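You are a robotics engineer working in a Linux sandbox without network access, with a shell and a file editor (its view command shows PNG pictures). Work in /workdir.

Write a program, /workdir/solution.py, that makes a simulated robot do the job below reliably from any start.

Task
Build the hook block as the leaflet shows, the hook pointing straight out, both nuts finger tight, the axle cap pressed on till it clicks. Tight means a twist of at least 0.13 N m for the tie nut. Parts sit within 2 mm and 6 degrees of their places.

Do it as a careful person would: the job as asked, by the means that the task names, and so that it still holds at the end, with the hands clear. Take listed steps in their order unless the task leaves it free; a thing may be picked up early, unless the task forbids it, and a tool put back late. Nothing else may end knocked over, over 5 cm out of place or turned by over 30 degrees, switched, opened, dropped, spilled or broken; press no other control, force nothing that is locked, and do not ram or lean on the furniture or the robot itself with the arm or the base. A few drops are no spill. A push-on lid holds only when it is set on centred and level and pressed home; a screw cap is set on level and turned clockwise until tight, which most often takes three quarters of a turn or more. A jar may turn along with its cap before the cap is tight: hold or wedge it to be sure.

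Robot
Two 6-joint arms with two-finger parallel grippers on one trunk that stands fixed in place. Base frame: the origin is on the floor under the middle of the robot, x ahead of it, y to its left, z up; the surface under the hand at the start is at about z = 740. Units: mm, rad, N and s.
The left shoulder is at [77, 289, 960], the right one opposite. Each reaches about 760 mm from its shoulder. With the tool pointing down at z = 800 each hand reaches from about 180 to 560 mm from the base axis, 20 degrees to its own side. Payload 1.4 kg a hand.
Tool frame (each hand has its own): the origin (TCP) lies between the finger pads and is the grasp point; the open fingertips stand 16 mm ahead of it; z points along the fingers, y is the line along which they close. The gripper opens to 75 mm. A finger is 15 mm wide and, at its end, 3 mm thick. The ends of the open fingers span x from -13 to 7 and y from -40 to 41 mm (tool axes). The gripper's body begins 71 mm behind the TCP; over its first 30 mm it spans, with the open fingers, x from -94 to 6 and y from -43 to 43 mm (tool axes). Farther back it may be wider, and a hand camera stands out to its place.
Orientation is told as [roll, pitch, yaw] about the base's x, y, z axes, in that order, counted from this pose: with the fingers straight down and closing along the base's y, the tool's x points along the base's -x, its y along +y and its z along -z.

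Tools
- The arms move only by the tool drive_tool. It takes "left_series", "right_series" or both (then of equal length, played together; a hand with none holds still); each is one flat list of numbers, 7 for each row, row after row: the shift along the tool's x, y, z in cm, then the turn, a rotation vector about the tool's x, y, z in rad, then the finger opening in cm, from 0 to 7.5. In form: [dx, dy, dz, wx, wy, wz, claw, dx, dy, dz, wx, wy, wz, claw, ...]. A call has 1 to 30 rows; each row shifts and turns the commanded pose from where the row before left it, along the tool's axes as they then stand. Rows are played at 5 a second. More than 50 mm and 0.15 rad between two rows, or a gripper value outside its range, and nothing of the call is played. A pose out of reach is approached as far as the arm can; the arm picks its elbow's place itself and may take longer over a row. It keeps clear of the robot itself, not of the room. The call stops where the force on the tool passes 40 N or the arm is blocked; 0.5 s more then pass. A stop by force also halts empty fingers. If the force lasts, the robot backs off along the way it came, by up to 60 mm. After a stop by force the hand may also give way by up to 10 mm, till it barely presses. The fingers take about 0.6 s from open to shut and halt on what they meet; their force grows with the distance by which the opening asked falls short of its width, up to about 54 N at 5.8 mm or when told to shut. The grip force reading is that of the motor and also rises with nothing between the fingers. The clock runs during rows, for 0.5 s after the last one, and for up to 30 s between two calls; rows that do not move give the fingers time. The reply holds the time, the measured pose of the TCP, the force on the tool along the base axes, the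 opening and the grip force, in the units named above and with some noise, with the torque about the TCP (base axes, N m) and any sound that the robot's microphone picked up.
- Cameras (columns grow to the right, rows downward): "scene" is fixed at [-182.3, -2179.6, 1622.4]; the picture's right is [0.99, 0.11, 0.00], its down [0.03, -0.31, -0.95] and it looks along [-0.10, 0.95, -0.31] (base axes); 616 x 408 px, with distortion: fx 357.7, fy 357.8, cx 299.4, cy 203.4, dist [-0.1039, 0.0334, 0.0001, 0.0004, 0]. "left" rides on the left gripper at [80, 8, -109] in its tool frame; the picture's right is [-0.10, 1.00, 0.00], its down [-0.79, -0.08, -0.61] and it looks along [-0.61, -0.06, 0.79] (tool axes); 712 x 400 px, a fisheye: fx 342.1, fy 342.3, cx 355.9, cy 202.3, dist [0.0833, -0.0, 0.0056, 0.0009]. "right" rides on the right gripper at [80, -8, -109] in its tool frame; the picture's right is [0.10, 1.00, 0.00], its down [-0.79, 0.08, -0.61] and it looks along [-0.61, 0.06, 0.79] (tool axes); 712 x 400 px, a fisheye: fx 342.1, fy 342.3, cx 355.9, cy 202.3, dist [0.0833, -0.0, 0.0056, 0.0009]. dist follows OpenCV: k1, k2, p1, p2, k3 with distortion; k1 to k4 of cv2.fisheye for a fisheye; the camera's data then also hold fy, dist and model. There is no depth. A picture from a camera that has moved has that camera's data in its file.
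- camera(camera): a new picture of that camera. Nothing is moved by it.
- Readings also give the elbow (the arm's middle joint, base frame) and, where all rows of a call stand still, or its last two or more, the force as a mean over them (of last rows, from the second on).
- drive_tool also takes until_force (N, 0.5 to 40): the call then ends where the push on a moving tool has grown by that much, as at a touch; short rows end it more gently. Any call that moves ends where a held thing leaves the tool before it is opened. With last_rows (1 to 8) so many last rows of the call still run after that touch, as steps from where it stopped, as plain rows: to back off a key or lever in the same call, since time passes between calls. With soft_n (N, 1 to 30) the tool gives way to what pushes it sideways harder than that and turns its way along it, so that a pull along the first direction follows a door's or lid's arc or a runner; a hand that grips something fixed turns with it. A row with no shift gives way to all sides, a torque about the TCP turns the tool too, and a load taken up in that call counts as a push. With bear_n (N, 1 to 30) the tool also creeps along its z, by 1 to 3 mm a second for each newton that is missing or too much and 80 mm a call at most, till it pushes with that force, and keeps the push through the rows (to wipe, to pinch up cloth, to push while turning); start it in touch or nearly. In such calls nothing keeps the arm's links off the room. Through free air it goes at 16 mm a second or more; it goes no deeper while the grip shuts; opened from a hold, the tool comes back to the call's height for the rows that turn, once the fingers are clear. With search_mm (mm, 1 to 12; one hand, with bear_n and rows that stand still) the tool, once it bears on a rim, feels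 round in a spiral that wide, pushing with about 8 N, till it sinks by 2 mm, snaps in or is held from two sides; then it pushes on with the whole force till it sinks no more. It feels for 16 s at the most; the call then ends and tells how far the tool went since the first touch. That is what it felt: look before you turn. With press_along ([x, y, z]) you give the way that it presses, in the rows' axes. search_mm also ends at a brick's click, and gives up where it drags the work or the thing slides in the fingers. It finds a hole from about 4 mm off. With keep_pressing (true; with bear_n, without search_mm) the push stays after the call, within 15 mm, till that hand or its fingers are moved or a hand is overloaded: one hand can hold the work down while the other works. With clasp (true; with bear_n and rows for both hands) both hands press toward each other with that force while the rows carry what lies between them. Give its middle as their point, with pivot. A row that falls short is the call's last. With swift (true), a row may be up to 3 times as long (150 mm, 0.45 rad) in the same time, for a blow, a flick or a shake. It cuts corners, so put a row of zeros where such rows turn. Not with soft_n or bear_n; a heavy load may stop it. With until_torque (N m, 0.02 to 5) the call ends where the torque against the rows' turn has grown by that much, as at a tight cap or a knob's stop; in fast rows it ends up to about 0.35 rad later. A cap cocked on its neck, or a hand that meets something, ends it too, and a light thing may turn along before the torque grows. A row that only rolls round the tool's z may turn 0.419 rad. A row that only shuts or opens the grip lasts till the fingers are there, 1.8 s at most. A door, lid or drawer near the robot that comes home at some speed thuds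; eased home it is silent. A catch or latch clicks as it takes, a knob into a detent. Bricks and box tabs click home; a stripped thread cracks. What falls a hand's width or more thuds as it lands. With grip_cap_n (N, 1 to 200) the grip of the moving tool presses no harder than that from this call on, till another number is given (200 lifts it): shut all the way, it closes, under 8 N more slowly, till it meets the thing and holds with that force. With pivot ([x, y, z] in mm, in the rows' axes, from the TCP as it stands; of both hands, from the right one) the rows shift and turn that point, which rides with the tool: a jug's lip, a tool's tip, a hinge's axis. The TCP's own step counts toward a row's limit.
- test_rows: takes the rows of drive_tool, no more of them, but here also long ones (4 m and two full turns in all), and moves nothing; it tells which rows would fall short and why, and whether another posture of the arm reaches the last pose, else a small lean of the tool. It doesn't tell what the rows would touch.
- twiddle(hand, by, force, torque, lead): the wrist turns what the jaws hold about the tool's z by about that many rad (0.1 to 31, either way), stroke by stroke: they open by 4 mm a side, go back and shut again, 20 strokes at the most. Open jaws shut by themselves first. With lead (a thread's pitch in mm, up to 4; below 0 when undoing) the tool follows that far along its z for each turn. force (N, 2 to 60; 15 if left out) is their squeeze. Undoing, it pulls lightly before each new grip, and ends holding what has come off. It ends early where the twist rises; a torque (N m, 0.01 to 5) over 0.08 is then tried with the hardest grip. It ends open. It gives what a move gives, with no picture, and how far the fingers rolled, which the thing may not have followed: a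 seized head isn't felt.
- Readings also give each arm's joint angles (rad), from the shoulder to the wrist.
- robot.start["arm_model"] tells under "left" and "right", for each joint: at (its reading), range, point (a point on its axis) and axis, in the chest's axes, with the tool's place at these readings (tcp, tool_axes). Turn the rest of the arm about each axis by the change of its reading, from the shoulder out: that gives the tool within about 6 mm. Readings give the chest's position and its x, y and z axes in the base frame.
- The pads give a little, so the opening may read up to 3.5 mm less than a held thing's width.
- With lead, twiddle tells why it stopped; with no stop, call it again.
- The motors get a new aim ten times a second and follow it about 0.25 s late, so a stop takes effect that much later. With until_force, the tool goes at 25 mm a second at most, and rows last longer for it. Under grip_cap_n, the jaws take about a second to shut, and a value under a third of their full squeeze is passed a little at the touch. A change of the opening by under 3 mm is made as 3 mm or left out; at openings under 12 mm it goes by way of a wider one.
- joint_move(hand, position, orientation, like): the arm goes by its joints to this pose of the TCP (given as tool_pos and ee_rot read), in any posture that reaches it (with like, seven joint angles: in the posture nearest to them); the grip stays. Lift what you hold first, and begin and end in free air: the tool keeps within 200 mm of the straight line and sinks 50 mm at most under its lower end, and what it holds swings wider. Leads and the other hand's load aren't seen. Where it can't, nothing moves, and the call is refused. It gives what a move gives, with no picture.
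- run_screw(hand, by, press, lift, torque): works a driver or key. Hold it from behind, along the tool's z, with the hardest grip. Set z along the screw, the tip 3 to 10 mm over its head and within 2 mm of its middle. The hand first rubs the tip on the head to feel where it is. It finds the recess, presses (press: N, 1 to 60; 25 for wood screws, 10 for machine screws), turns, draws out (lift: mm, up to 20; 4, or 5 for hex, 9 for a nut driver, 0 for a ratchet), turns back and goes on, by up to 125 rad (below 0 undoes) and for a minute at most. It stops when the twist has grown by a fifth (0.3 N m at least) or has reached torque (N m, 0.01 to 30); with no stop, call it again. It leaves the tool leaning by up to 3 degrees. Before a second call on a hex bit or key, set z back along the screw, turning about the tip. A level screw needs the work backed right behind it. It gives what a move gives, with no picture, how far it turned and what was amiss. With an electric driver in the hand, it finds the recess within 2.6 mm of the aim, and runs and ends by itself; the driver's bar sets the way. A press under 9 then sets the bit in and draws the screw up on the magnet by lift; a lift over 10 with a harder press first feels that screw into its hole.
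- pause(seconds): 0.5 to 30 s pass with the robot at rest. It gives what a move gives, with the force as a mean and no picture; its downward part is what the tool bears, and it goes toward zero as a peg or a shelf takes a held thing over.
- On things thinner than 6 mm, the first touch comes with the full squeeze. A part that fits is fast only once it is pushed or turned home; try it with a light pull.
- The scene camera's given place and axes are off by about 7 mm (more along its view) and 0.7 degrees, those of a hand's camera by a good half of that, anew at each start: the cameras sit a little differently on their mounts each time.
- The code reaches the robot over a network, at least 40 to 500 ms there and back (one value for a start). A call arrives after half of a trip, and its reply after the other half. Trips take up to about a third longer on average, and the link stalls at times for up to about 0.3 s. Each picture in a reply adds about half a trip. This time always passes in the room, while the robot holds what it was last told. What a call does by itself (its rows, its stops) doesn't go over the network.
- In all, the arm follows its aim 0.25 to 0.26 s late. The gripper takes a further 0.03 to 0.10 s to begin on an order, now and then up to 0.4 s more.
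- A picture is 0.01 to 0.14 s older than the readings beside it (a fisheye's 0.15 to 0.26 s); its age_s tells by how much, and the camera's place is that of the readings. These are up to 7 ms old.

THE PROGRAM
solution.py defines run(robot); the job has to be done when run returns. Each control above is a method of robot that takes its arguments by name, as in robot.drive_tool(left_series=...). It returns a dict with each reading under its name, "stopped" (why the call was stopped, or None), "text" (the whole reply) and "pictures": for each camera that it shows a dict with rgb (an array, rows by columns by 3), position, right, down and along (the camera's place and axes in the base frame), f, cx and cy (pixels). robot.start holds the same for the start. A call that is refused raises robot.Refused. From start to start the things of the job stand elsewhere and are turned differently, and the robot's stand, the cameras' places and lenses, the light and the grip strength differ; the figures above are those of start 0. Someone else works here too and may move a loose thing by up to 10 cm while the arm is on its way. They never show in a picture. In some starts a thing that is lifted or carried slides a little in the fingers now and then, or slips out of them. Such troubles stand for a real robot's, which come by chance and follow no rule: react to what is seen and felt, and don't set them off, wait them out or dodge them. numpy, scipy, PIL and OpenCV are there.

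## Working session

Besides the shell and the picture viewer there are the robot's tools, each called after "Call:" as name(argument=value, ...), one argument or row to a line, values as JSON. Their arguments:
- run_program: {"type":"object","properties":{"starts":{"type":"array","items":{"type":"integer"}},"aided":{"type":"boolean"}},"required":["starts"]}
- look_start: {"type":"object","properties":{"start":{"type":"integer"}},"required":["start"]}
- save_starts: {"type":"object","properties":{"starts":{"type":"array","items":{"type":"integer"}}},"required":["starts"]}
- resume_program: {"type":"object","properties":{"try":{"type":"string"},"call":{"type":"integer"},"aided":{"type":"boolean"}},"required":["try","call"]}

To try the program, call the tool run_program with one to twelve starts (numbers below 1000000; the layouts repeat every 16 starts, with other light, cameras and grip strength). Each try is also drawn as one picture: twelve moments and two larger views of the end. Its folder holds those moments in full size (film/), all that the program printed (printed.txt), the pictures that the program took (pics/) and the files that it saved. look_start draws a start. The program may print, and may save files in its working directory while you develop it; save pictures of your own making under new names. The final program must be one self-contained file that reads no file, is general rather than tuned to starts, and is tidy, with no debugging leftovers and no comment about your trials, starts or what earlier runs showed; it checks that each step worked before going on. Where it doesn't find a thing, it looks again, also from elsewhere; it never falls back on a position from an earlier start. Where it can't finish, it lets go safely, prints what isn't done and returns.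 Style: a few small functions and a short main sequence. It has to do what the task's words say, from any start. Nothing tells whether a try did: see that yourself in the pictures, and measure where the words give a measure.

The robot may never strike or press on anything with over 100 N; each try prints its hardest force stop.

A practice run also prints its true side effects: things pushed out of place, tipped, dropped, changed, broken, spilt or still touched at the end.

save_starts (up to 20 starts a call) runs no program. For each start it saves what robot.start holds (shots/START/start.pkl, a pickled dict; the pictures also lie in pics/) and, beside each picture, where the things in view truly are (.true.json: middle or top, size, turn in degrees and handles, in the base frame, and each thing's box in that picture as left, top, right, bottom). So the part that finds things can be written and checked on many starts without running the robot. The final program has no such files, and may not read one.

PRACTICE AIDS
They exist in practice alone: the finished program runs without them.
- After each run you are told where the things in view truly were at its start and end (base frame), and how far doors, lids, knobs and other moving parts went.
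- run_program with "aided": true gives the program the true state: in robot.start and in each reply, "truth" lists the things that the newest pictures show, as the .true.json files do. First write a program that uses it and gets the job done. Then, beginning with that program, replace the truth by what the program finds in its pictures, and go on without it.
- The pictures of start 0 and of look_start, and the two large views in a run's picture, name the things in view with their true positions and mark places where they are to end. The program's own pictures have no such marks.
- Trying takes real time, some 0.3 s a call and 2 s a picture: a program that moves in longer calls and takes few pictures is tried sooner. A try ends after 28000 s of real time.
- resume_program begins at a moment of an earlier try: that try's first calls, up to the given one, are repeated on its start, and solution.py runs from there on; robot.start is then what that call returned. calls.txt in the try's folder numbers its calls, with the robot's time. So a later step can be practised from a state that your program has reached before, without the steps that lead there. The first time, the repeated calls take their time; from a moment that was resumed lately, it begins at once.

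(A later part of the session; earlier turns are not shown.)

```bash
cd /workdir && cat src/a_*.py src/b_*.py src/c_*.py src/d_*.py
```

```text
"""Builds the hook block on its jig, guided by the two hand cameras.

All places are in the jig's frame, in mm: the origin is on the table under the middle of the
studded cheek, z is up and the hook is to point along -y. Poses are 4 x 4 matrices.
"""
import dataclasses
import functools
import itertools

import cv2
import numpy as np
from numpy.linalg import inv, norm
from scipy.ndimage import gaussian_filter1d
from scipy.spatial.transform import Rotation


class Trouble(Exception):
    """A step did not work."""


# ---------------------------------------------------------------- poses

def pose(shift=(0, 0, 0), turn=(0, 0, 0)):
    T = np.eye(4)
    T[:3, 3] = shift
    T[:3, :3] = turn if np.ndim(turn) == 2 else cv2.Rodrigues(np.array(turn, float))[0]
    return T


def spin(yaw):
    return pose(turn=(0, 0, yaw))


def carry(T, points):
    return np.asarray(points) @ T[:3, :3].T + T[:3, 3]


def rotvec(T):
    return Rotation.from_matrix(T[:3, :3]).as_rotvec()


def nudged(T, step):
    """T turned about its own origin by step[:3] and shifted by step[3:], in the outer axes."""
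    return pose(T[:3, 3] + step[3:], pose(turn=step[:3])[:3, :3] @ T[:3, :3])


def gap(A, B):
    """The step that nudges A to B."""
    return np.r_[rotvec(B @ inv(A)), B[:3, 3] - A[:3, 3]]


def raised(T, height):
    return pose((0, 0, height)) @ T


def unit(v):
    return v / (norm(v, axis=-1, keepdims=True) + 1e-12)


def spread(tilt, yaw, level, height):
    """The covariance of a step, from its deviations in rad and mm."""
    return np.diag(np.square([tilt, tilt, yaw, level, level, height]))


def fuse(link, doubt, step, told, before=None):
    """A Kalman update from a fit that made this step under that doubt: the state's step and its covariance."""
    before = link if before is None else before
    return link @ np.linalg.solve(doubt, step), before - link @ told @ inv(np.eye(6) + doubt @ told) @ link.T


def distance_to(solid, points):
    """Signed distance from a solid: (pose of its foot, half width, half length, corner radius, height)."""
    T, half_x, half_y, corner, height = solid
    p = carry(inv(T), points)
    x, y = abs(p[..., 0]) - half_x + corner, abs(p[..., 1]) - half_y + corner
    side = np.hypot(x.clip(0), y.clip(0)) + np.maximum(x, y).clip(None, 0) - corner
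    end = abs(p[..., 2] - height / 2) - height / 2
    return np.hypot(side.clip(0), end.clip(0)) + np.maximum(side, end).clip(None, 0)


def post(x, y, z, radius, height):
    return pose((x, y, z)), radius, radius, radius, height


# ---------------------------------------------------------------- outlines
# An outline has a row for each edge point: its place, the edge's direction (the inside lies to
# its left in a picture) and the colour step from outside to inside (zeros: any step).

ANY, DARK, LIGHT = (0, 0, 0), (-1, 0, 0), (1, 0, 0)
HOOK_HOLE, AXLE, STUDS = -69.0, 24.0, (-30.0, 78.0)
CHEEK_TOP, AXLE_TOP, STUD_TOP = 16.0, 74.0, 83.0


def edge_points(places, directions, cue):
    return np.hstack([places, np.broadcast_to(directions, places.shape), np.broadcast_to(cue, places.shape)])


def line(a, b, cue=ANY, step=3):
    a, b = np.array(a, float), np.array(b, float)
    count = max(2, round(norm(b - a) / step))
    return edge_points(a + np.outer((np.arange(count) + .5) / count, b - a), unit(b - a), cue)


def circle(x, y, z, radius, cue=ANY, count=32):
    angle = np.arange(count) * 2 * np.pi / count
    c, s = np.cos(angle), np.sin(angle)
    return edge_points(np.c_[x + radius * c, y + radius * s, z + 0 * c], np.c_[-s, c, 0 * c], cue)


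def rectangle(half_x, half_y, corner, z, cue, step=6):
    x, y = half_x - corner, half_y - corner
    return np.vstack([line((s * half_x, -s * y, z), (s * half_x, s * y, z), cue, step) for s in (1, -1)]
                     + [line((s * x, s * half_y, z), (-s * x, s * half_y, z), cue, step / 2) for s in (1, -1)])


def facing(outline, eye):
    """Which points of a level outline lie on the side towards the eye."""
    return ((eye[:2] - outline[:, :2]) * outline[:, [4, 3]] * (1, -1)).sum(1) > 0


def lowered(outline, depth):
    return outline - depth * np.eye(9)[2]


def flanks(x, y, low, high, radius, eye, cue=ANY):
    """The two sides of an upright cylinder."""
    away = np.array([x, y, 0]) - eye * (1, 1, 0)
    if norm(away) < 2 * radius:
        return np.empty((0, 9))
    sine = radius / norm(away)
    right, back = np.cross(unit(away), (0, 0, radius)) * np.sqrt(1 - sine ** 2), unit(away) * radius * sine
    foot, head = (x, y, low) - back, (x, y, high) - back
    return np.vstack([line(foot + right, head + right, cue), line(head - right, foot - right, cue)])


def slab(half_x, half_y, corner, z, near_z, cue, eye):
    """The edges of a plate. Those towards the eye show a little lower than the others."""
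    outline = rectangle(half_x, half_y, corner, z, cue)
    outline[facing(outline, eye), 2] = near_z
    return outline


def jig_outline(eye):
    parts = [slab(55.15, 118, 4, 6.8, 1.3, DARK, eye), slab(27.1, 94, 13, 15.5, 14.8, LIGHT, eye),
             circle(0, HOOK_HOLE, 15.4, 7.05, DARK, 16)]
    parts += [circle(x, y, 11.9, 6.7, LIGHT, 12) for x in (-44, 44) for y in (-107, 107)]
    for y, radius, top in (STUDS[0], 5.9, STUD_TOP), (STUDS[1], 5.9, STUD_TOP), (AXLE, 7.9, AXLE_TOP):
        parts += [flanks(0, y, CHEEK_TOP + 8, top - 3, radius, eye), circle(0, y, top + .2, radius - 1.25, ANY, 16)]
    return np.vstack(parts)


JIG_SOLIDS = [(pose(), 55, 118, 3, 8), (pose((0, 0, 8)), 27, 94, 12, 8), post(0, AXLE, 16, 8, AXLE_TOP - 16),
              *(post(0, y, 16, 6, STUD_TOP - 16) for y in STUDS),
              *(post(x, y, 8, 7.5, 5) for x in (-44, 44) for y in (-107, 107))]


def finger_outline(opening):
    """Both fingers as the hand's camera sees them, in the tool's frame."""
    corners = np.array([(-35.8, .55, -24), (-23.3, .55, -4), (-7.15, .55, 16), (4.3, .55, 16), (4.3, 3.4, 16),
                        (6.5, 6.9, -14.3), (6.5, 14.2, -32), (6.5, 20, -46)]) + (0, opening / 2, 0)
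    return np.vstack([line(a, b, DARK, 1.5) for side in (corners[::-1], corners * (1, -1, 1))
                      for a, b in zip(side, side[1:])])


def finger_slices():
    """Points that span one finger, from its inner face outwards, and the gripper's body behind it."""
    levels = [(16, -7.2, 3.4), (-4, -23.3, 5.7), (-14, -29.6, 6.9), (-32, -41, 14.2), (-46, -80, 21), (-56, -90, 27)]
    return np.array([[(x, y, z) for x in (back, 6.5) for y in (0, thick)] for z, back, thick in levels])


# ---------------------------------------------------------------- pictures

CELL = 2
GROUND = np.stack([*np.mgrid[-210:340:CELL, -600:600:CELL], np.full((275, 600), 8.)], -1)


def wood_colour(picture):
    pixels = picture['rgb'][::4, ::4].reshape(-1, 3)
    red, green, blue = pixels.T
    woody = (red > 1.08 * green) & (green > 1.15 * blue) & (blue > .35 * red) & (red > 70)
    return np.median(pixels[woody], axis=0) if woody.sum() > 200 else np.array([170., 135, 90])


# Colours are tested on a picture's tint: its colour divided by that of the table's wood.

def grey(red, green, blue):
    return blue > 1.22 * red


def white(red, green, blue):
    return (blue > 1.22 * red) & (red > .8)


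def dark(red, green, blue):
    return red < .55


def charcoal(red, green, blue):
    return (blue > 1.22 * red) & (red < .65)


def bronze(red, green, blue):
    return blue < .8 * red


def yellow(red, green, blue):
    return (blue < .68 * green) & (green > .8) & (red < 1.35 * green)


def scarlet(red, green, blue):
    return (red > 1.45 * green) & (blue > .8 * green)


def bare(red, green, blue):
    return (abs(blue - red) < .2 * red) & (red > .55)


class View:
    """A hand camera's picture, with the camera's pose."""

    def __init__(self, picture, T, hue):
        self.T, self.lens = T, np.array(picture['dist'])
        self.focal = np.array([picture['f'], picture['fy']])
        self.middle = np.array([picture['cx'], picture['cy']])
        rgb = picture['rgb'].astype(np.float32)
        wood = np.float32(hue / hue[0] * wood_colour(picture)[0])
        self.rgb = rgb * (170 / wood[0])
        self.tint = cv2.GaussianBlur(rgb / wood, (0, 0), .8) + .02
        self.free = np.ones(rgb.shape[:2], np.uint8)

    def project(self, points):
        p = carry(inv(self.T), points)
        r = np.hypot(p[..., :1], p[..., 1:2]) + 1e-9
        angle = np.arctan2(r, p[..., 2:])
        return self.middle + self.focal * p[..., :2] / r * angle * np.polyval([*self.lens[::-1], 1], angle ** 2)

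    def on_level(self, pixels, z):
        """Where the rays through these pixels meet the level z."""
        flat = (np.asarray(pixels, float) - self.middle) / self.focal
        angle = r = norm(flat, axis=-1, keepdims=True) + 1e-9
        for _ in range(10):
            angle = r / np.polyval([*self.lens[::-1], 1], angle ** 2)
        rays = np.concatenate([flat / r * np.sin(angle), np.cos(angle)], -1) @ self.T[:3, :3].T
        return self.T[:3, 3] + rays * (self.T[2, 3] - z) / np.maximum(-rays[..., 2:], 1e-3)

    def hide(self, points):
        """Rules out the pixels that a convex body with these corners covers."""
        cv2.fillConvexPoly(self.free, cv2.convexHull(self.project(points).round().astype(np.int32)), 0)

    def contours(self, colour, closing=3):
        mask = cv2.morphologyEx(colour(*self.tint.transpose(2, 0, 1)) * self.free, cv2.MORPH_CLOSE,
                                np.ones((closing, closing), np.uint8))
        return cv2.findContours(mask, cv2.RETR_EXTERNAL, cv2.CHAIN_APPROX_NONE)[0]

    def ground(self):
        return self.project(GROUND)

    def spots(self, colour, least, most):
        """The pixels in the middle of the patches of a colour whose half width in mm is between these bounds."""
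        mask = np.zeros_like(self.free)
        for contour in self.contours(colour, 5):
            small = np.ptp(self.on_level(contour[:, 0], 8), axis=0).max() < 2.5 * most + 20
            cv2.drawContours(mask, [cv2.convexHull(contour) if small else contour], 0, 1, -1)
        depth = CELL * cv2.distanceTransform(self.sample(mask, self.ground), cv2.DIST_L2, 5)
        count, labels = cv2.connectedComponents(np.uint8(depth > least))
        cores = [labels == k for k in range(1, count)]
        return [self.project(GROUND[core].mean(0)) for core in cores if depth[core].max() < most]

    @staticmethod
    def sample(image, pixels):
        return cv2.remap(image, np.atleast_3d(pixels.astype(np.float32)).reshape(len(pixels), -1, 2), None,
                         cv2.INTER_LINEAR).reshape(pixels.shape[:-1] + image.shape[2:])

    def shows(self, points, solids=()):
        """Which points are in the picture, and hidden neither by the hand nor by one of the solids."""
        seen = self.sample(self.free, self.project(points)) > 0
        sight = points[:, None] + unit(self.T[:3, 3] - points)[:, None] * np.arange(0, 130, 3.)[:, None]
        for solid in solids:
            if distance_to(solid, sight[:, ::10]).min() < 20:
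                distance = distance_to(solid, sight)
                seen &= (distance.min(1) > 1.5) | (abs(distance[:, 0]) < 1.5) & (distance.min(1) > -2)
        return seen

    def normals(self, T, outline):
        pixels = self.project(carry(T, outline[:, :3]))
        along = unit(self.project(carry(T, outline[:, :3] + .1 * outline[:, 3:6])) - pixels)
        return pixels, along[:, ::-1] * (1, -1)

    def steps(self, pixels, inward, cue, reach):
        """How strong an edge there is at each half pixel along the normals."""
        offsets = np.arange(-reach - 2, reach + 2.1, .5)
        profile = self.sample(self.rgb, pixels[:, None] + offsets[:, None] * inward[:, None])
        slope = 2 * gaussian_filter1d(profile, 1.4, axis=1, order=1)
        return offsets, np.where(cue.any(1)[:, None], (slope * cue[:, None]).sum(2), norm(slope, axis=2) / 1.5)

    def edges(self, T, outline, reach):
        """The edge nearest to each point of the outline: its pixel, normal and weight."""
        pixels, inward = self.normals(T, outline)
        offsets, strength = self.steps(pixels, inward, outline[:, 6:], reach)
        left, middle, right = strength[:, 2:-4], strength[:, 3:-3], strength[:, 4:-2]
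        peaks = np.where((middle >= left) & (middle > right), middle.clip(0), 0)
        best = np.arange(len(pixels)), (np.sqrt(peaks) * np.exp(-.5 * (offsets[3:-3] / reach) ** 2)).argmax(1)
        fine = (left - right)[best] / np.minimum((left - 2 * middle + right)[best], -1e-6) / 4
        found = pixels + (offsets[3:-3][best[1]] + fine.clip(-.5, .5))[:, None] * inward
        return found, inward, ((peaks[best] - 2) / 8).clip(0, 1)

    def slide(self, T, outline, reach):
        """The pose shifted across the line of sight to where the outline matches best."""
        pixels, inward = self.normals(T, outline)
        grid = np.arange(-reach, reach + .1, 1 if reach < 12 else 2)
        shifts = np.stack(np.meshgrid(grid, grid), -1).reshape(-1, 2)
        places = pixels[:, None] + shifts
        slope = (self.sample(self.rgb, places + inward[:, None]) - self.sample(self.rgb, places - inward[:, None])) / 2
        cue = outline[:, None, 6:]
        strength = np.where(cue.any(2), (slope * cue).sum(2), norm(slope, axis=2) / 1.5)
        match = np.tanh(strength.clip(0) / 15).mean(0) * (1 - .1 * (shifts ** 2).sum(1) / reach ** 2)
        middle = carry(T, outline[:, :3].mean(0))
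        return pose(self.on_level(self.project(middle) + shifts[match.argmax()], middle[2]) - middle) @ T

    def fit(self, shape, guess, doubt, solids=(), search=0, start=None, reaches=(4, 3, 2, 1.5, 1.5)):
        """Fits a shape's pose. Returns it, the share of its edges that match, and what the picture tells of it."""
        T = guess if start is None else start
        outline = shape(carry(inv(T), self.T[:3, 3]))
        outline = outline[self.shows(carry(T, outline[:, :3]), solids)]
        if len(outline) < 12:
            return guess, 0., np.zeros((6, 6))
        if search:
            return self.fit(shape, guess, doubt, solids, 0, self.slide(T, outline, search), reaches)
        trust = inv(doubt)
        for reach in reaches:
            found, inward, weight = self.edges(T, outline, reach)
            for _ in range(2):
                trials = np.array([carry(nudged(T, step), outline[:, :3]) for step in np.eye(7, 6, -1) * 1e-4])
                miss = ((self.project(trials) - found) * inward).sum(2)
                slope, miss = (miss[1:] - miss[0]) * 1e4, miss[0]
                weighted = slope * weight / (1 + (3 * miss / reach) ** 2) / reach ** 2
                told = weighted @ slope.T
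                T = nudged(T, -np.linalg.solve(told + trust, weighted @ miss + trust @ gap(guess, T)))
        return T, (weight * np.exp(-miss ** 2)).sum() / (len(miss) + 4), told


# ---------------------------------------------------------------- arms

DOWN = pose(turn=np.diag([-1., 1, -1]))
JOINTS = [0, 1, 3, 4, 5, 6]
TIP = 16.0
OPEN = 75.0
TRAVEL_HEIGHT = 155.0


class Arm:
    """An arm and its camera. Its readings are off; a Kalman filter learns by how much from views of the jig.

    The filter's state: a step of the base (6), a step of the flange (6), the joints' offsets (6),
    their give under weight (6) and their play at the moment (6).
    """
    PLAY = .004
    DOUBT = np.diag(np.square([.008, .008, .08, 40, 40, 5] + [.006] * 3 + [1] * 3 + [.02, .03, .04, .06, .04, .06]
                              + [0, .02, .02, .02, .02, 0] + [PLAY] * 6))

    def __init__(self, robot, side):
        self.robot, self.side, self.sign = robot, side, 1 if side == 'left' else -1
        model, chest = robot.start['arm_model'][side], np.array(robot.start['chest position'])
        self.zero, self.range = np.array(model['at'])[JOINTS], np.array(model['range'])[JOINTS] + (.1, -.1)
        self.axes, self.points = unit(np.array(model['axis'])[JOINTS]), np.array(model['point'])[JOINTS] + chest
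        self.flange = pose(model['tcp'] + chest, Rotation.from_matrix(np.transpose(model['tool_axes'])).as_matrix())
        self.mount = pose((80, 8 * self.sign, -109),
                          Rotation.from_euler('xyz', [-37.7, 0, 90 + 5.6 * self.sign], degrees=True).as_matrix())
        self.base = pose((0, 0, -740))
        self.state, self.doubt = np.zeros(30), self.DOUBT
        self.hue, self.opening, self.failed = np.ones(3), OPEN, []
        self.kind, self.span, self.match = None, 0, 0.
        self.grip = self.taken = self.held = np.eye(4)
        self.take(robot.start)
        self.q_seen = self.q

    def take(self, reply):
        """Keeps the readings of a reply."""
        self.reply = reply
        turn = Rotation.from_euler('xyz', reply[self.side + '_ee_rot']).as_matrix()
        self.reading = pose(reply[self.side + '_tool_pos'], turn) @ DOWN
        self.q = np.array(reply[self.side + '_joint angles'])[JOINTS]
        self.width = reply[self.side + '_gripper_width']

    def chain(self, q):
        """The tool's pose as it would be read at these joint angles, and how it moves with each joint."""
        turns = Rotation.from_rotvec(((q - self.zero)[..., None] * self.axes).reshape(-1, 3)).as_matrix()
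        links = np.tile(np.eye(4), q.shape + (1, 1))
        links[..., :3, :3] = turns.reshape(q.shape + (3, 3))
        links[..., :3, 3] = self.points - np.einsum('...jab,jb->...ja', links[..., :3, :3], self.points)
        for j in range(1, 6):
            links[..., j, :, :] = links[..., j - 1, :, :] @ links[..., j, :, :]
        T = links[..., 5, :, :] @ self.flange
        axes = np.einsum('...jab,jb->...ja', links[..., :3, :3], self.axes)
        points = np.einsum('...jab,jb->...ja', links[..., :3, :3], self.points) + links[..., :3, 3]
        return T, np.concatenate([axes, np.cross(axes, T[..., None, :3, 3] - points)], -1)

    def true_pose(self, q, state=None):
        s = self.state if state is None else state
        T, motion = self.chain(q)
        weight = T[..., None, :3, :3] @ (-40, 0, -110)
        lever = (motion[..., 3:] + np.cross(motion[..., :3], weight))[..., 2] / 400
        fading = np.exp(-norm(q - self.q_seen, axis=-1, keepdims=True))
        true = self.chain(q + s[12:18] + s[18:24] * lever + s[24:] * fading)[0]
        return nudged(self.base, s[:6]) @ true @ pose(s[9:12], s[6:9])

    def tool(self, q=None, reading=None):
        """Where the tool truly is."""
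        q, reading = (self.q, self.reading) if q is None else (q, reading)
        return self.true_pose(q) @ inv(self.chain(q)[0]) @ reading

    def solve(self, goals):
        """Joint angles for each of these tool poses, and whether they reach it."""
        goals = np.asarray(goals)
        away = carry(inv(self.base), goals[..., :3, 3]) - self.points[0]
        q = np.arctan2(away[..., 1:2], away[..., :1]) * (1, 0, 0, 0, 0, 0) + (0, .6, 1.5, 1, 1.57, 0)
        scale = np.repeat([1, 1 / 200], 3)
        for _ in range(25):
            T = self.true_pose(q)
            turns = Rotation.from_matrix((goals @ inv(T))[..., :3, :3].reshape(-1, 3, 3)).as_rotvec()
            miss = np.concatenate([turns.reshape(away.shape), (goals - T)[..., :3, 3]], -1)
            if abs(miss * scale).max() < 1e-4:
                break
            motion = self.chain(q)[1] * scale
            miss = (miss.reshape(-1, 3) @ self.base[:3, :3]).reshape(q.shape) * scale
            step = np.linalg.solve(motion @ motion.swapaxes(-1, -2) + 1e-3 * np.eye(6), motion @ miss[..., None])[..., 0]
            q = np.clip(q + step / np.maximum(1, 2 * abs(step).max(-1, keepdims=True)), *self.range.T)
        return q, norm(self.true_pose(q) - goals, axis=(-1, -2)) < .3

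    def learn(self, view, q, solids):
        """Fits the jig in a view taken at q; corrects the view and the filter. Returns how well it matched."""
        fading = np.r_[np.ones(24), np.full(6, np.exp(-norm(q - self.q_seen) - .05))]
        self.state, self.q_seen = self.state * fading, q
        self.doubt = self.doubt * np.outer(fading, fading) + np.diag((1 - fading ** 2) * self.PLAY ** 2)
        before = self.true_pose(q)
        effect = np.array([gap(np.eye(4), before @ inv(self.true_pose(q, self.state + step)))
                           for step in np.eye(30) * 1e-5]).T * 1e5
        doubt = effect @ self.doubt @ effect.T + spread(3e-4, 3e-4, .1, .1)
        search = int(np.clip(4 * np.sqrt(doubt[3, 3] + doubt[4, 4]), 8, 40))
        reaches = (12, 8, 6, 4, 3, 2, 1.5, 1.5) if search > 15 else (5, 4, 3, 2, 1.5, 1.5)
        T, match, told = view.fit(jig_outline, np.eye(4), doubt, solids, search, reaches=reaches)
        if match > .35:
            step, self.doubt = fuse(self.doubt @ effect.T, doubt, gap(np.eye(4), T), told, self.doubt)
            self.state = self.state + step
            view.T = inv(T) @ view.T
        return match

    def find_fingers(self, pictures):
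        """Learns from the fingers' outlines where the camera sits on the hand."""
        shifts = []
        for picture in pictures:
            view = View(picture, DOWN @ self.mount, self.hue)
            fits = [view.fit(lambda eye: finger_outline(OPEN), DOWN, spread(.004, .004, 6, 6), search=30,
                             start=raised(DOWN, z), reaches=(6, 4, 3, 2, 1.5)) for z in (-10, -3, 3, 10)]
            shifts.append(max(fits, key=lambda fit: fit[1])[:2])
        shifts = [gap(DOWN, T) for T, match in shifts if match > .9 * max(match for _, match in shifts)]
        self.mount = inv(nudged(DOWN, np.mean(shifts, axis=0))) @ DOWN @ self.mount

    def view(self, picture, tool, width):
        """A picture as a view, with the hand's own pixels marked."""
        view = View(picture, tool @ self.mount, self.hue)
        slices = finger_slices() + (0, width / 2, 0)
        pieces = [np.vstack(pair) * (1, side, 1) for pair in zip(slices, slices[1:]) for side in (1, -1)]
        pieces.append([(x, y, z) for x in (-90, 7) for y in (-50, 0, 50) for z in (-60, -75)])
        for piece in pieces:
            view.hide(carry(tool, piece))
        view.free = cv2.erode(view.free, np.ones((7, 7), np.uint8), borderValue=0)
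        return view

    def drive(self, goals, pace=32, rest=2, **options):
        """Drives through these poses, given as they would be read. Returns why it stopped early, if it did."""
        rows, at = [], self.reading
        for goal in goals:
            shift, turn = (inv(at) @ goal)[:3, 3], rotvec(inv(at) @ goal)
            count = int(max(norm(shift), norm(turn) * 280) / pace) + 1
            rows += [[*(shift @ pose(turn=turn * k / count)[:3, :3] / count / 10), *(turn / count)] for k in range(count)]
            at = goal
        rows += [[0] * 6] * rest
        for first in range(0, len(rows), 30):
            series = [float(value) for row in rows[first:first + 30] for value in (*row, self.opening / 10)]
            self.take(self.robot.drive_tool(**{self.side + '_series': series}, **options))
            if self.reply['stopped']:
                break
        return self.reply['stopped']

    def as_read(self, T):
        return self.chain(self.solve(T)[0])[0]

    def go(self, T, within=.6):
        """Goes to a true pose. Each approach ends downwards, so the joints' friction acts as in a further descent."""
        goal = self.as_read(T)
        for share in 1, .8, .5, .5:
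            aim = nudged(self.reading, share * gap(self.reading, goal))
            if self.drive([raised(aim, 6), aim], 10):
                raise Trouble('the arm was stopped')
            if norm(gap(self.reading, goal) * (100, 100, 100, 1, 1, .5)) < within:
                break

    def shift(self, by, pace=8, **options):
        """Shifts the tool from where it was last sent."""
        return self.drive([self.as_read(pose(by) @ self.tool())], pace, **options)

    def rise(self):
        """Lifts the hand straight up, clear of the studs."""
        self.shift((0, 0, max(30, STUD_TOP + TIP + 20 - self.tool()[2, 3])), 12)

    def stir(self, radius, depth):
        """Goes down in small circles, so that a chamfer finds its hole before the push grows."""
        share = np.linspace(0, 1, 29)[1:]
        angle, wide = share * 8 * np.pi, radius * np.minimum(1, 7 * np.minimum(share, 1 - share))
        shifts = np.c_[wide * np.cos(angle), wide * np.sin(angle), -depth * share]
        return self.drive([pose(by) @ self.reading for by in shifts])

    def jaws(self, opening, force=None):
        self.opening = opening
        self.drive([], rest=7 if force else 3, **({'grip_cap_n': force} if force else {}))

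    def press(self, force, rest=6, **options):
        """Creeps straight down till it bears on something with this force."""
        return self.drive([], rest=rest, bear_n=force, press_along=(-self.tool()[2, :3]).tolist(), **options)

    def holds(self):
        return self.kind is not None and -5 < self.width - self.span < 4

    def heard(self, *sounds):
        return any(sound in str(self.reply.get('heard')) for sound in sounds)

    def load(self):
        """The pose of the part in the fingers."""
        return self.tool() @ self.held

    def heading(self, place):
        """The direction from the shoulder to a place."""
        x, y = place[:2] - carry(self.base, self.points[0])[:2]
        return np.arctan2(y, x)

    def drawn_in(self, T, elbow=.85):
        """A pose drawn in towards the shoulder as far as the arm needs, and the joint angles for it."""
        outward = spin(self.heading(T[:3, 3]))[:3, 0]
        poses = [pose(-far * outward) @ T for far in range(0, 200, 10)]
        q, reached = self.solve(poses)
        first = (reached & (q[:, 2] > elbow)).argmax()
        return poses[first], q[first]

    def travel(self, T):
        """Goes to a true pose by way of the travelling height."""
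        goal = self.as_read(T)
        first, last = (self.drawn_in(raised(end, max(0, TRAVEL_HEIGHT - end[2, 3])), .3)[1] for end in (self.tool(), T))
        way = self.chain(np.linspace(first, last, int(abs(last - first).max() / .3) + 2))[0]
        way[:, 2, 3] = np.linspace(way[0, 2, 3], way[-1, 2, 3], len(way))
        if self.drive([*way, goal]):
            raise Trouble('the arm was stopped on its way')

    def snap(self):
        """A picture, with the readings that belong to it."""
        return self.robot.camera(camera=self.side)['pictures'][self.side], self.q, self.reading

    def look(self):
        return self.view(self.snap()[0], self.tool(), self.width)

    def park(self):
        self.travel(self.base @ pose((220, 470 * self.sign, 960)) @ DOWN)
```

```bash
cd /workdir && cat src/e_*.py src/f_*.py src/g_*.py
```

```text
# ---------------------------------------------------------------- the jig and the arms' calibration

def hand_pose(x, y, z, yaw=0., tilt=0.):
    """A tool pose. With no yaw the fingers close along y; a tilt points them ahead."""
    return pose((x, y, z)) @ spin(yaw) @ pose(turn=(0, -tilt, 0)) @ DOWN


def long_axis(points):
    """The middle, heading, length and width of the level box round some points."""
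    middle, sides, angle = cv2.minAreaRect(np.float32(points[:, :2]))
    return middle, np.radians(angle) - (sides[0] > sides[1]) * np.pi / 2, max(sides), min(sides)


def spot_jig(view):
    """The jig's most likely pose in a view that is not yet calibrated, and how well it matches."""
    best = np.eye(4), 0.
    for contour in view.contours(yellow, 13):
        middle, heading, length, width = long_axis(view.on_level(contour[:, 0], CHEEK_TOP))
        for flip in (0, np.pi) if 150 < length < 230 and 30 < width < 90 else ():
            fit = view.fit(jig_outline, pose((*middle, 0)) @ spin(heading + flip), spread(.06, .06, 15, 12),
                           search=16, reaches=(10, 8, 6, 4, 3, 2, 1.5))
            best = max(best, fit[:2], key=lambda fit: fit[1])
    return best


def tour(arm, lift=0, yaw=0):
    """Takes the camera over the arm's side of the table, halting at each view point."""
    arm.opening = OPEN
    for x, y, tilt in (220, 420, 0), (230, 110, 0), (350, -20, 0), (470, 70, .3), (480, 370, .3), (360, 400, 0):
        arm.travel(arm.drawn_in(arm.base @ hand_pose(x, y * arm.sign, 950 + lift, yaw, tilt))[0])
        yield


def calibrate(arm):
    """Looks over the arm's side of the table, finds the jig and calibrates the arm on it. Returns the views."""
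    shots = [arm.snap() for _ in tour(arm)]
    arm.hue = np.median([wood_colour(picture) for picture, _, _ in shots], axis=0)
    arm.find_fingers([picture for picture, _, _ in shots])
    spots = [spot_jig(arm.view(picture, arm.tool(q, reading), OPEN)) for picture, q, reading in shots]
    order = np.argsort([-match for _, match in spots])
    jig, match = spots[order[0]]
    if match < .5:
        raise Trouble('the jig was not found')
    arm.base = inv(pose(jig[:3, 3] * (1, 1, 0)) @ spin(rotvec(jig)[2])) @ arm.base
    for picture, q, reading in (shots[k] for k in order):
        arm.learn(arm.view(picture, arm.tool(q, reading), OPEN), q, JIG_SOLIDS)
    for yaw, tilt in (-1.4, 0), (0, .35), (1.4, 0):
        stand = hand_pose(0, 0, 170, arm.heading(np.zeros(2)) + yaw, tilt) @ pose((25 + 100 * tilt, 0, 0))
        arm.travel(arm.drawn_in(stand)[0])
        shots.append(arm.snap())
        arm.learn(arm.view(shots[-1][0], arm.tool(), OPEN), arm.q, JIG_SOLIDS)
    arm.doubt = arm.DOUBT / 4
    for picture, q, reading in (shots[k] for k in (7, 6, 8, *order)):
        arm.learn(arm.view(picture, arm.tool(q, reading), OPEN), q, JIG_SOLIDS)
    return [arm.view(picture, arm.tool(q, reading), OPEN) for picture, q, reading in shots]


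# ---------------------------------------------------------------- parts
# A part's frame has its origin at the lowest point of its axis, as it sits in the block.

HOOK = np.array([(0, -25, 6), (0, -32, 6), (-1.4, -42, 6), (-7.7, -51.5, 6.2), (-14.6, -59.6, 6.7), (-18.6, -68.1, 7.1),
                 (-18.6, -75.8, 7.3), (-15.1, -83.4, 7.3), (-8.7, -88.8, 6.9), (-.2, -90.8, 6.6), (8.6, -88.6, 6.3),
                 (15.4, -82.7, 5.9), (18.4, -74.1, 4.8), (18.1, -63.8, 3.6)])
CHEEK_HOLES = (HOOK_HOLE, 7.05), (STUDS[0], 6.5), (AXLE, 8.5), (STUDS[1], 6.5)


def ring_outline(eye, radius, bore, height, cue):
    top, bottom = (circle(0, 0, z, radius, cue, int(20 + 1.2 * radius)) for z in (height - .5, .5))
    near = facing(top, eye)
    top[near, 6:] = ANY
    hole = circle(0, 0, height - .3, bore, DARK if cue == ANY else ANY, 28)
    side = [top[near], bottom[near], flanks(0, 0, 1, height - 1, radius, eye, cue)]
    return np.vstack(side + [top[~near], hole[:28 * bool(bore)]] * int(eye[2] - height > .12 * norm(eye)))


def washer_outline(eye):
    """From afar a washer is told by its blue; close by, where the hand shades it, by any edge."""
    close = norm(eye) < 162
    rim, hole = circle(0, 0, 2.8, 19, (0, 0, not close), 48), circle(0, 0, 2.8, 8.45, (0, 0, close - 1), 24)
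    near, far = facing(rim, eye), ~facing(hole, eye)
    if close:
        return np.vstack([rim, hole, lowered(rim[near], 2.6), lowered(hole[far], 2.6)])
    return np.vstack([rim[~near], hole[~far], lowered(rim[near], .8), lowered(hole[far], 1.3)])


def sheave_outline(eye):
    top, bottom = (circle(0, 0, z, 41.8, DARK, 72) for z in (15.5, .5))
    return np.vstack([top[~facing(top, eye)], bottom[facing(bottom, eye)], circle(0, 0, 15.7, 12.5, ANY, 32),
                      circle(0, 0, 16, 20, ANY, 24), circle(0, 0, 16, 33.8, ANY, 32)])


def nut_outline(eye):
    corners = circle(0, 0, 11.5, 10.9, count=6)[:, :3]
    top = np.vstack([line(a, b, ANY, 2) for a, b in zip(corners, np.roll(corners, -1, 0))])
    if norm(eye) < 162:
        return np.vstack([top, lowered(top[facing(top, eye)], 11), circle(0, 0, 11.7, 6.3, ANY, 24)])
    return np.vstack([top, circle(0, 0, 11.7, 6.3, DARK, 24)])


def crosshead_outline(eye):
    middle, half = np.array([0, 0, 28]), np.array([15.55, 21.4, 19.9])
    normals = np.vstack([np.eye(3), -np.eye(3)])
    lit = normals @ (eye - middle) > abs(normals) @ half
    parts = []
    for first, second in itertools.combinations(range(6), 2):
        centre, along = middle + (normals[first] + normals[second]) * half, np.cross(*normals[[first, second]]) * half
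        if along.any() and (lit[first] or lit[second]):
            parts.append(line(centre - along * .9, centre + along * .9))
    parts += [circle(0, 0, z, 6.85, LIGHT, 24) for z, seen in ((54.7, lit[2]), (1.3, lit[5])) if seen]
    hook = np.vstack([np.linspace(a, b, 3, False) for a, b in zip(HOOK, HOOK[1:])])
    spine = np.c_[hook[:, :2], np.full(len(hook), 28)]
    along = unit(np.gradient(spine, axis=0))
    aside = unit(np.cross(along, eye - spine)) * hook[:, 2:]
    return np.vstack(parts + [edge_points(spine + side * aside, side * along, (.3, -1.5, 0)) for side in (1, -1)])


def cheek_outline(eye):
    return np.vstack([slab(27, 94, 13, 7.5, 1, (.6, 0, -1), eye),
                      *(circle(0, y, 7.6, radius, DARK, 24) for y, radius in CHEEK_HOLES)])


def ring(radius, z):
    return circle(0, 0, z, radius, count=12)[:, :3]


def grip(z, tilt=0., x=0., y=0., yaw=0.):
    """The tool's pose on a part, with the lowest spot of the fingertips at this place."""
    lowest = -1.4 + 5.4 * np.clip(tilt / .3, -1, 1)
    return hand_pose(x, y, z, yaw, tilt) @ pose((-lowest, 0, -TIP))


def end_grip(roll, yaw):
    """A grip on the two end faces of the crosshead, rolled about the hook's shank."""
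    return pose((0, 0, 28), (0, roll, 0)) @ grip(8, yaw=yaw)


def either_end(height):
    return np.concatenate([ROUND, ROUND @ pose((0, 0, height), (np.pi, 0, 0))])


def lying(height, turn=(0, 0, 0), anchor=(0, 0, 0)):
    """How a part lies: turned so, with a point of it at this height."""
    return pose((0, 0, height), turn) @ pose(-np.array(anchor))


TILTS = (0, .2, .4, .6, .75, .92, -.25)
ACROSS = np.pi / 2, -np.pi / 2
ROUND = np.array([spin(k * np.pi / 12) for k in range(24)])


@dataclasses.dataclass(eq=False)
class Kind:
    """A kind of part."""
    name: str
    count: int
    bodies: list      # its solids
    outline: object
    spot: tuple       # the colour and the bounds on the half width of its patch, and the point in the middle of that
    marks: list       # colours, with the points that show them
    ways: list        # the ways it lies, before a turn about the upright
    grips: dict       # for each of the fingers' openings on it, the tool's poses
    force: float
    alike: np.ndarray  # the turns that leave it the same
    wobble: float = .004  # by how much it may lean otherwise than those ways
    sway: float = .01     # by how much it may swing in the fingers
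    spare: float = 14.    # how much wider than the part the fingers open
    holds: np.ndarray = None  # the poses, relative to its own, at which it can be taken
    stands: int = 1       # in how many of its ways it may be set down

    def __post_init__(self):
        self.widths = [width for width, grips in self.grips.items() for _ in grips]
        self.grips = np.concatenate(list(self.grips.values()))
        self.holds = self.alike if self.holds is None else self.holds
        self.top = self.bodies[0][0][2, 3] + self.bodies[0][4]

    def solids(self, T):
        return [(T @ body[0], *body[1:]) for body in self.bodies]

    def doubt(self):
        """How far a first guess at its pose may be off."""
        return spread(self.wobble, .2, 6, .3 + 15 * self.wobble)


WASHER = Kind('washer', 3, [post(0, 0, 0, 19, 3)], washer_outline, (white, 11, 26, (0, 0, 3)),
              [(white, ring(11.5, 3)), (white, ring(16.5, 3)), (lambda *tint: ~white(*tint), ring(24, 3))],
              [lying(0), lying(16), lying(5, (.25, 0, 0)), lying(10, (.55, 0, 0))],
              {38: [grip(z, tilt) for z in (0, -4) for tilt in TILTS]}, 50, ROUND, .15, .05)
BUSH = Kind('bush', 2, [post(0, 0, 0, 12, 16)], functools.partial(ring_outline, radius=11.8, bore=8.45, height=16, cue=ANY),
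            (bronze, 7, 22, (0, 0, 8)), [(bronze, ring(10, 16)), (bronze, ring(9, 7))], [lying(0)],
            {24: [grip(0, tilt) for tilt in (*TILTS, -.65)]}, 40, ROUND, holds=either_end(16))
SHEAVE = Kind('sheave', 2, [post(0, 0, 0, 42, 16)], sheave_outline, (grey, 35, 56, (0, 0, 12)),
              [(grey, ring(37, 16)), (grey, ring(24, 16))], [lying(0)],
              {32.5: [grip(9, tilt, -4 * np.clip(tilt / .3, -1, 1), y) for y in (25, -25) for tilt in (0, .2, .4, .55, -.2)]},
              60, ROUND, sway=.08, spare=9)
SPACER = Kind('spacer', 2, [post(0, 0, 0, 10, 42)], functools.partial(ring_outline, radius=9.9, bore=6.4, height=42, cue=ANY),
              (grey, 6, 19, (0, 0, 42)), [(grey, ring(8.3, 42)), (dark, ring(2, 42))], [lying(0)],
              {20: [grip(22, tilt) for tilt in (*TILTS, -.65)]}, 40, ROUND, holds=either_end(42))
CROSSHEAD = Kind('crosshead', 1, [(pose((0, 0, 7.5)), 16, 22, 1, 41), post(0, 0, 0, 7, 56),
                                  (pose((0, -36, 22)), 6, 15, 1, 12), post(0, -73, 21, 25, 14)],
                 crosshead_outline, (scarlet, 13, 36, (0, -68, 28)),
                 [(scarlet, np.c_[HOOK[4:, :2], [28] * 10]), (dark, ring(12, 17) * (1, 1.4, 1)), (dark, ring(12, 39) * (1, 1.4, 1))],
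                 [lying(height, Rotation.from_euler('yx', (roll, dip)).as_matrix(), (0, 0, 28)) for height, roll, dip in
                  ((28.6, 0, .25), (18, 1.57, -.15), (18, -1.57, -.15), (36.5, 0, 0), (28.6, np.pi, .25))],
                 {32: [grip(26, tilt, y=y, yaw=yaw) for yaw, y in zip(ACROSS, (-16, -11)) for tilt in (0, .2, .4, .6, -.25)],
                  44: [end_grip(side * roll, yaw) for yaw in (0, np.pi) for side in (1, -1) for roll in (.8, 1.57, 2.35)]},
                 60, ROUND[:1], .15, .2, stands=3)
CHEEK = Kind('drilled cheek', 1, [(pose(), 27, 94, 12, 8)], cheek_outline, (yellow, 18, 40, (0, 0, 8)),
             [(yellow, rectangle(20, 84, 8, 8, ANY, 20)[:, :3]), (dark, np.array([(0, y, 8) for y, _ in CHEEK_HOLES]))],
             [lying(0), lying(16)],
             {54: [grip(0, tilt, yaw=yaw) for yaw in ACROSS for tilt in (0, .2, .4, .6, .75)]}, 60, ROUND[:1], sway=.05, spare=20,
             holds=np.array([spin(yaw) @ pose((0, 0, -27 * abs(roll)), (0, roll, 0)) for roll in (0, .15, -.15, .3, -.3)
                             for yaw in (0, .2, -.2, .4, -.4) if abs(roll) + abs(yaw) < .6]))
NUT = Kind('nut', 2, [post(0, 0, 0, 11, 12)], nut_outline, (grey, 6, 17, (0, 0, 12)), [(grey, ring(8, 12))], [lying(0)],
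           {19: [grip(0, tilt) for tilt in TILTS]}, 25, ROUND[::4])
CAP = Kind('axle cap', 1, [post(0, 0, 0, 13, 13)], functools.partial(ring_outline, radius=12.8, bore=0, height=12.5, cue=DARK),
           (charcoal, 8, 21, (0, 0, 12)), [(charcoal, ring(9, 13)), (charcoal, ring(3, 13))], [lying(0)],
           {26: [grip(0, tilt) for tilt in TILTS]}, 25, ROUND)
KINDS = WASHER, BUSH, SHEAVE, SPACER, CROSSHEAD, CHEEK, NUT, CAP


@dataclasses.dataclass(eq=False)
class Part:
    """A part that has been seen: where it is, how well it matched and in which view."""
    kind: Kind
    T: np.ndarray
    score: float = 0.
    view: View = None

    def solids(self):
        return self.kind.solids(self.T)

    def middle(self):
        return carry(self.T, self.kind.spot[3])

    def same_as(self, other):
        return self.kind is other.kind and norm(self.middle() - other.middle()) < .6 * self.kind.widths[0] + 4


# ---------------------------------------------------------------- finding things

def colour_match(view, kind, poses, solids=()):
    """For each pose, the share of the kind's marks in sight that show their colour."""
    hits = count = 0
    for colour, points in kind.marks:
        points = points @ poses[:, :3, :3].swapaxes(1, 2) + poses[:, None, :3, 3]
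        seen = view.shows(points.reshape(-1, 3), solids).reshape(len(poses), -1)
        hits += (colour(*view.sample(view.tint, view.project(points)).transpose(2, 0, 1)) * seen).mean(1)
        count += seen.mean(1)
    return hits / (count + .05 * len(kind.marks))


def match(view, kind, guess, doubt, solids=(), search=5):
    """A part of this kind fitted to a view."""
    T, edges, _ = view.fit(kind.outline, guess, doubt, solids, search)
    return Part(kind, T, edges * colour_match(view, kind, T[None], solids)[0], view)


def sightings(view, kind, solids):
    """What in a view might be a part of this kind."""
    colour, least, most, middle = kind.spot
    for pixel in view.spots(colour, least, most):
        tries = []
        for way in kind.ways:
            poses = ROUND[:24 // len(kind.alike) if way[2, 2] == 1 else 24] @ way
            centres = poses[:, :3, :3] @ middle + poses[:, :3, 3]
            place = view.on_level(pixel, centres[0, 2])
            poses[:, :3, 3] += place - centres
            shares = colour_match(view, kind, poses)
            if shares.max() > .4 and view.shows(place[None], solids)[0]:
                tries += [match(view, kind, poses[k], kind.doubt(), solids) for k in np.argsort(-shares)[:2]]
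        yield from sorted(tries, key=lambda part: -part.score)[:2]


def agreed(part, views, solids):
    """A sighting refined in the views that have it nearest. Its score is how well the best three match."""
    views = [view for view in views if view.shows(part.middle()[None], solids)[0]]
    T, doubt, scores = part.T, part.kind.doubt(), []
    for view in sorted(views, key=lambda view: (view is not part.view, norm(view.T[:3, 3] - part.middle())))[:5]:
        wider = doubt + spread(.01, .01, (norm(view.T[:3, 3] - part.middle()) / 220) ** 2, 1)
        fitted, edges, told = view.fit(part.kind.outline, T, wider, solids, 6)
        scores.append(edges * colour_match(view, part.kind, fitted[None], solids)[0])
        if scores[-1] > .3:
            step, doubt = fuse(doubt, wider, gap(T, fitted), told)
            T = nudged(T, step)
    best = sorted(scores)[-3:]
    return Part(part.kind, T, sum(best) / (len(best) + .2), part.view)


def find_parts(views, solids, kinds=KINDS):
    """The parts that the views show, the surest first."""
    seen = [part for view in views for kind in kinds for part in sightings(view, kind, solids) if part.score > .3]
    tried = []
    for part in sorted(seen, key=lambda part: -part.score):
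        if sum(other.same_as(part) for other in tried) < 3:
            tried.append(agreed(part, views, solids))
    found = []
    for part in sorted(tried, key=lambda part: -part.score):
        thick = [solid for other in found if WASHER not in (other.kind, part.kind) for solid in other.solids()]
        if part.score > .33 and not any(map(part.same_as, found)) and part.view.shows(part.middle()[None], thick)[0]:
            found.append(part)
    return found


def gone(part, views, solids):
    """Whether the views show a part's place, and none of them shows the part there."""
    points = carry(part.T, np.vstack([points for _, points in part.kind.marks]))
    scores = [match(view, part.kind, part.T, part.kind.doubt(), solids).score for view in views
              if norm(view.T[:3, 3] - part.middle()) < 400 and view.shows(points, solids).mean() > .7]
    return bool(scores) and max(scores) < .25


def ground_share(views, colour):
    """For each cell of the ground, the share of the views that show it in this colour."""
    free = np.array([view.sample(view.free, view.ground) for view in views])
    hits = np.array([colour(*view.sample(view.tint, view.ground).transpose(2, 0, 1)) for view in views])
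    return (hits * free).sum(0) / (free.sum(0) + .1)


def patches(cells, least):
    """The connected patches among some cells that are more than so wide, as points."""
    cells = cv2.morphologyEx(np.uint8(cells), cv2.MORPH_OPEN, np.ones((least // CELL,) * 2, np.uint8))
    count, labels = cv2.connectedComponents(cells)
    return [GROUND[labels == k] for k in range(1, count)]


def find_leaflet(views):
    """The standing leaflet as a solid, found from the line on which its front meets the table."""
    for points in patches((ground_share(views, grey) > .5) & (ground_share(views, white) > .3), 12):
        ys = np.unique(points[:, 1])
        foot = np.array([(points[points[:, 1] == y, 0].min(), y) for y in ys])
        dx, dy, x, y = cv2.fitLine(np.float32(foot), cv2.DIST_L1, 0, .01, .01)[:, 0]
        ends = ys[abs(foot[:, 0] - x - (ys - y) * dx / dy) < 10]
        if len(ends) * CELL > 250:
            front = pose((x + (ends.mean() - y) * dx / dy, ends.mean(), 0)) @ spin(-np.arctan(dx / dy))
            return [(front @ pose(turn=(0, .35, 0)) @ pose((60, 0, 0)), 60, max(np.ptp(ends) / 2, 210), 0, 282)]
    return []


def find_rests(views, solids):
    """The low rests on the table as solids."""
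    cells = (ground_share(views, charcoal) > .3) & (ground_share(views, bare) < .15)
    for solid in solids:
        cells &= distance_to(solid, GROUND) > 3
    boxes = [long_axis(points) for points in patches(cells, 14)]
    return [(pose((*middle, 0)) @ spin(heading), width / 2, length / 2, 2, 16)
            for middle, heading, length, width in boxes if 55 < length < 240 and 25 < width < 90]
```

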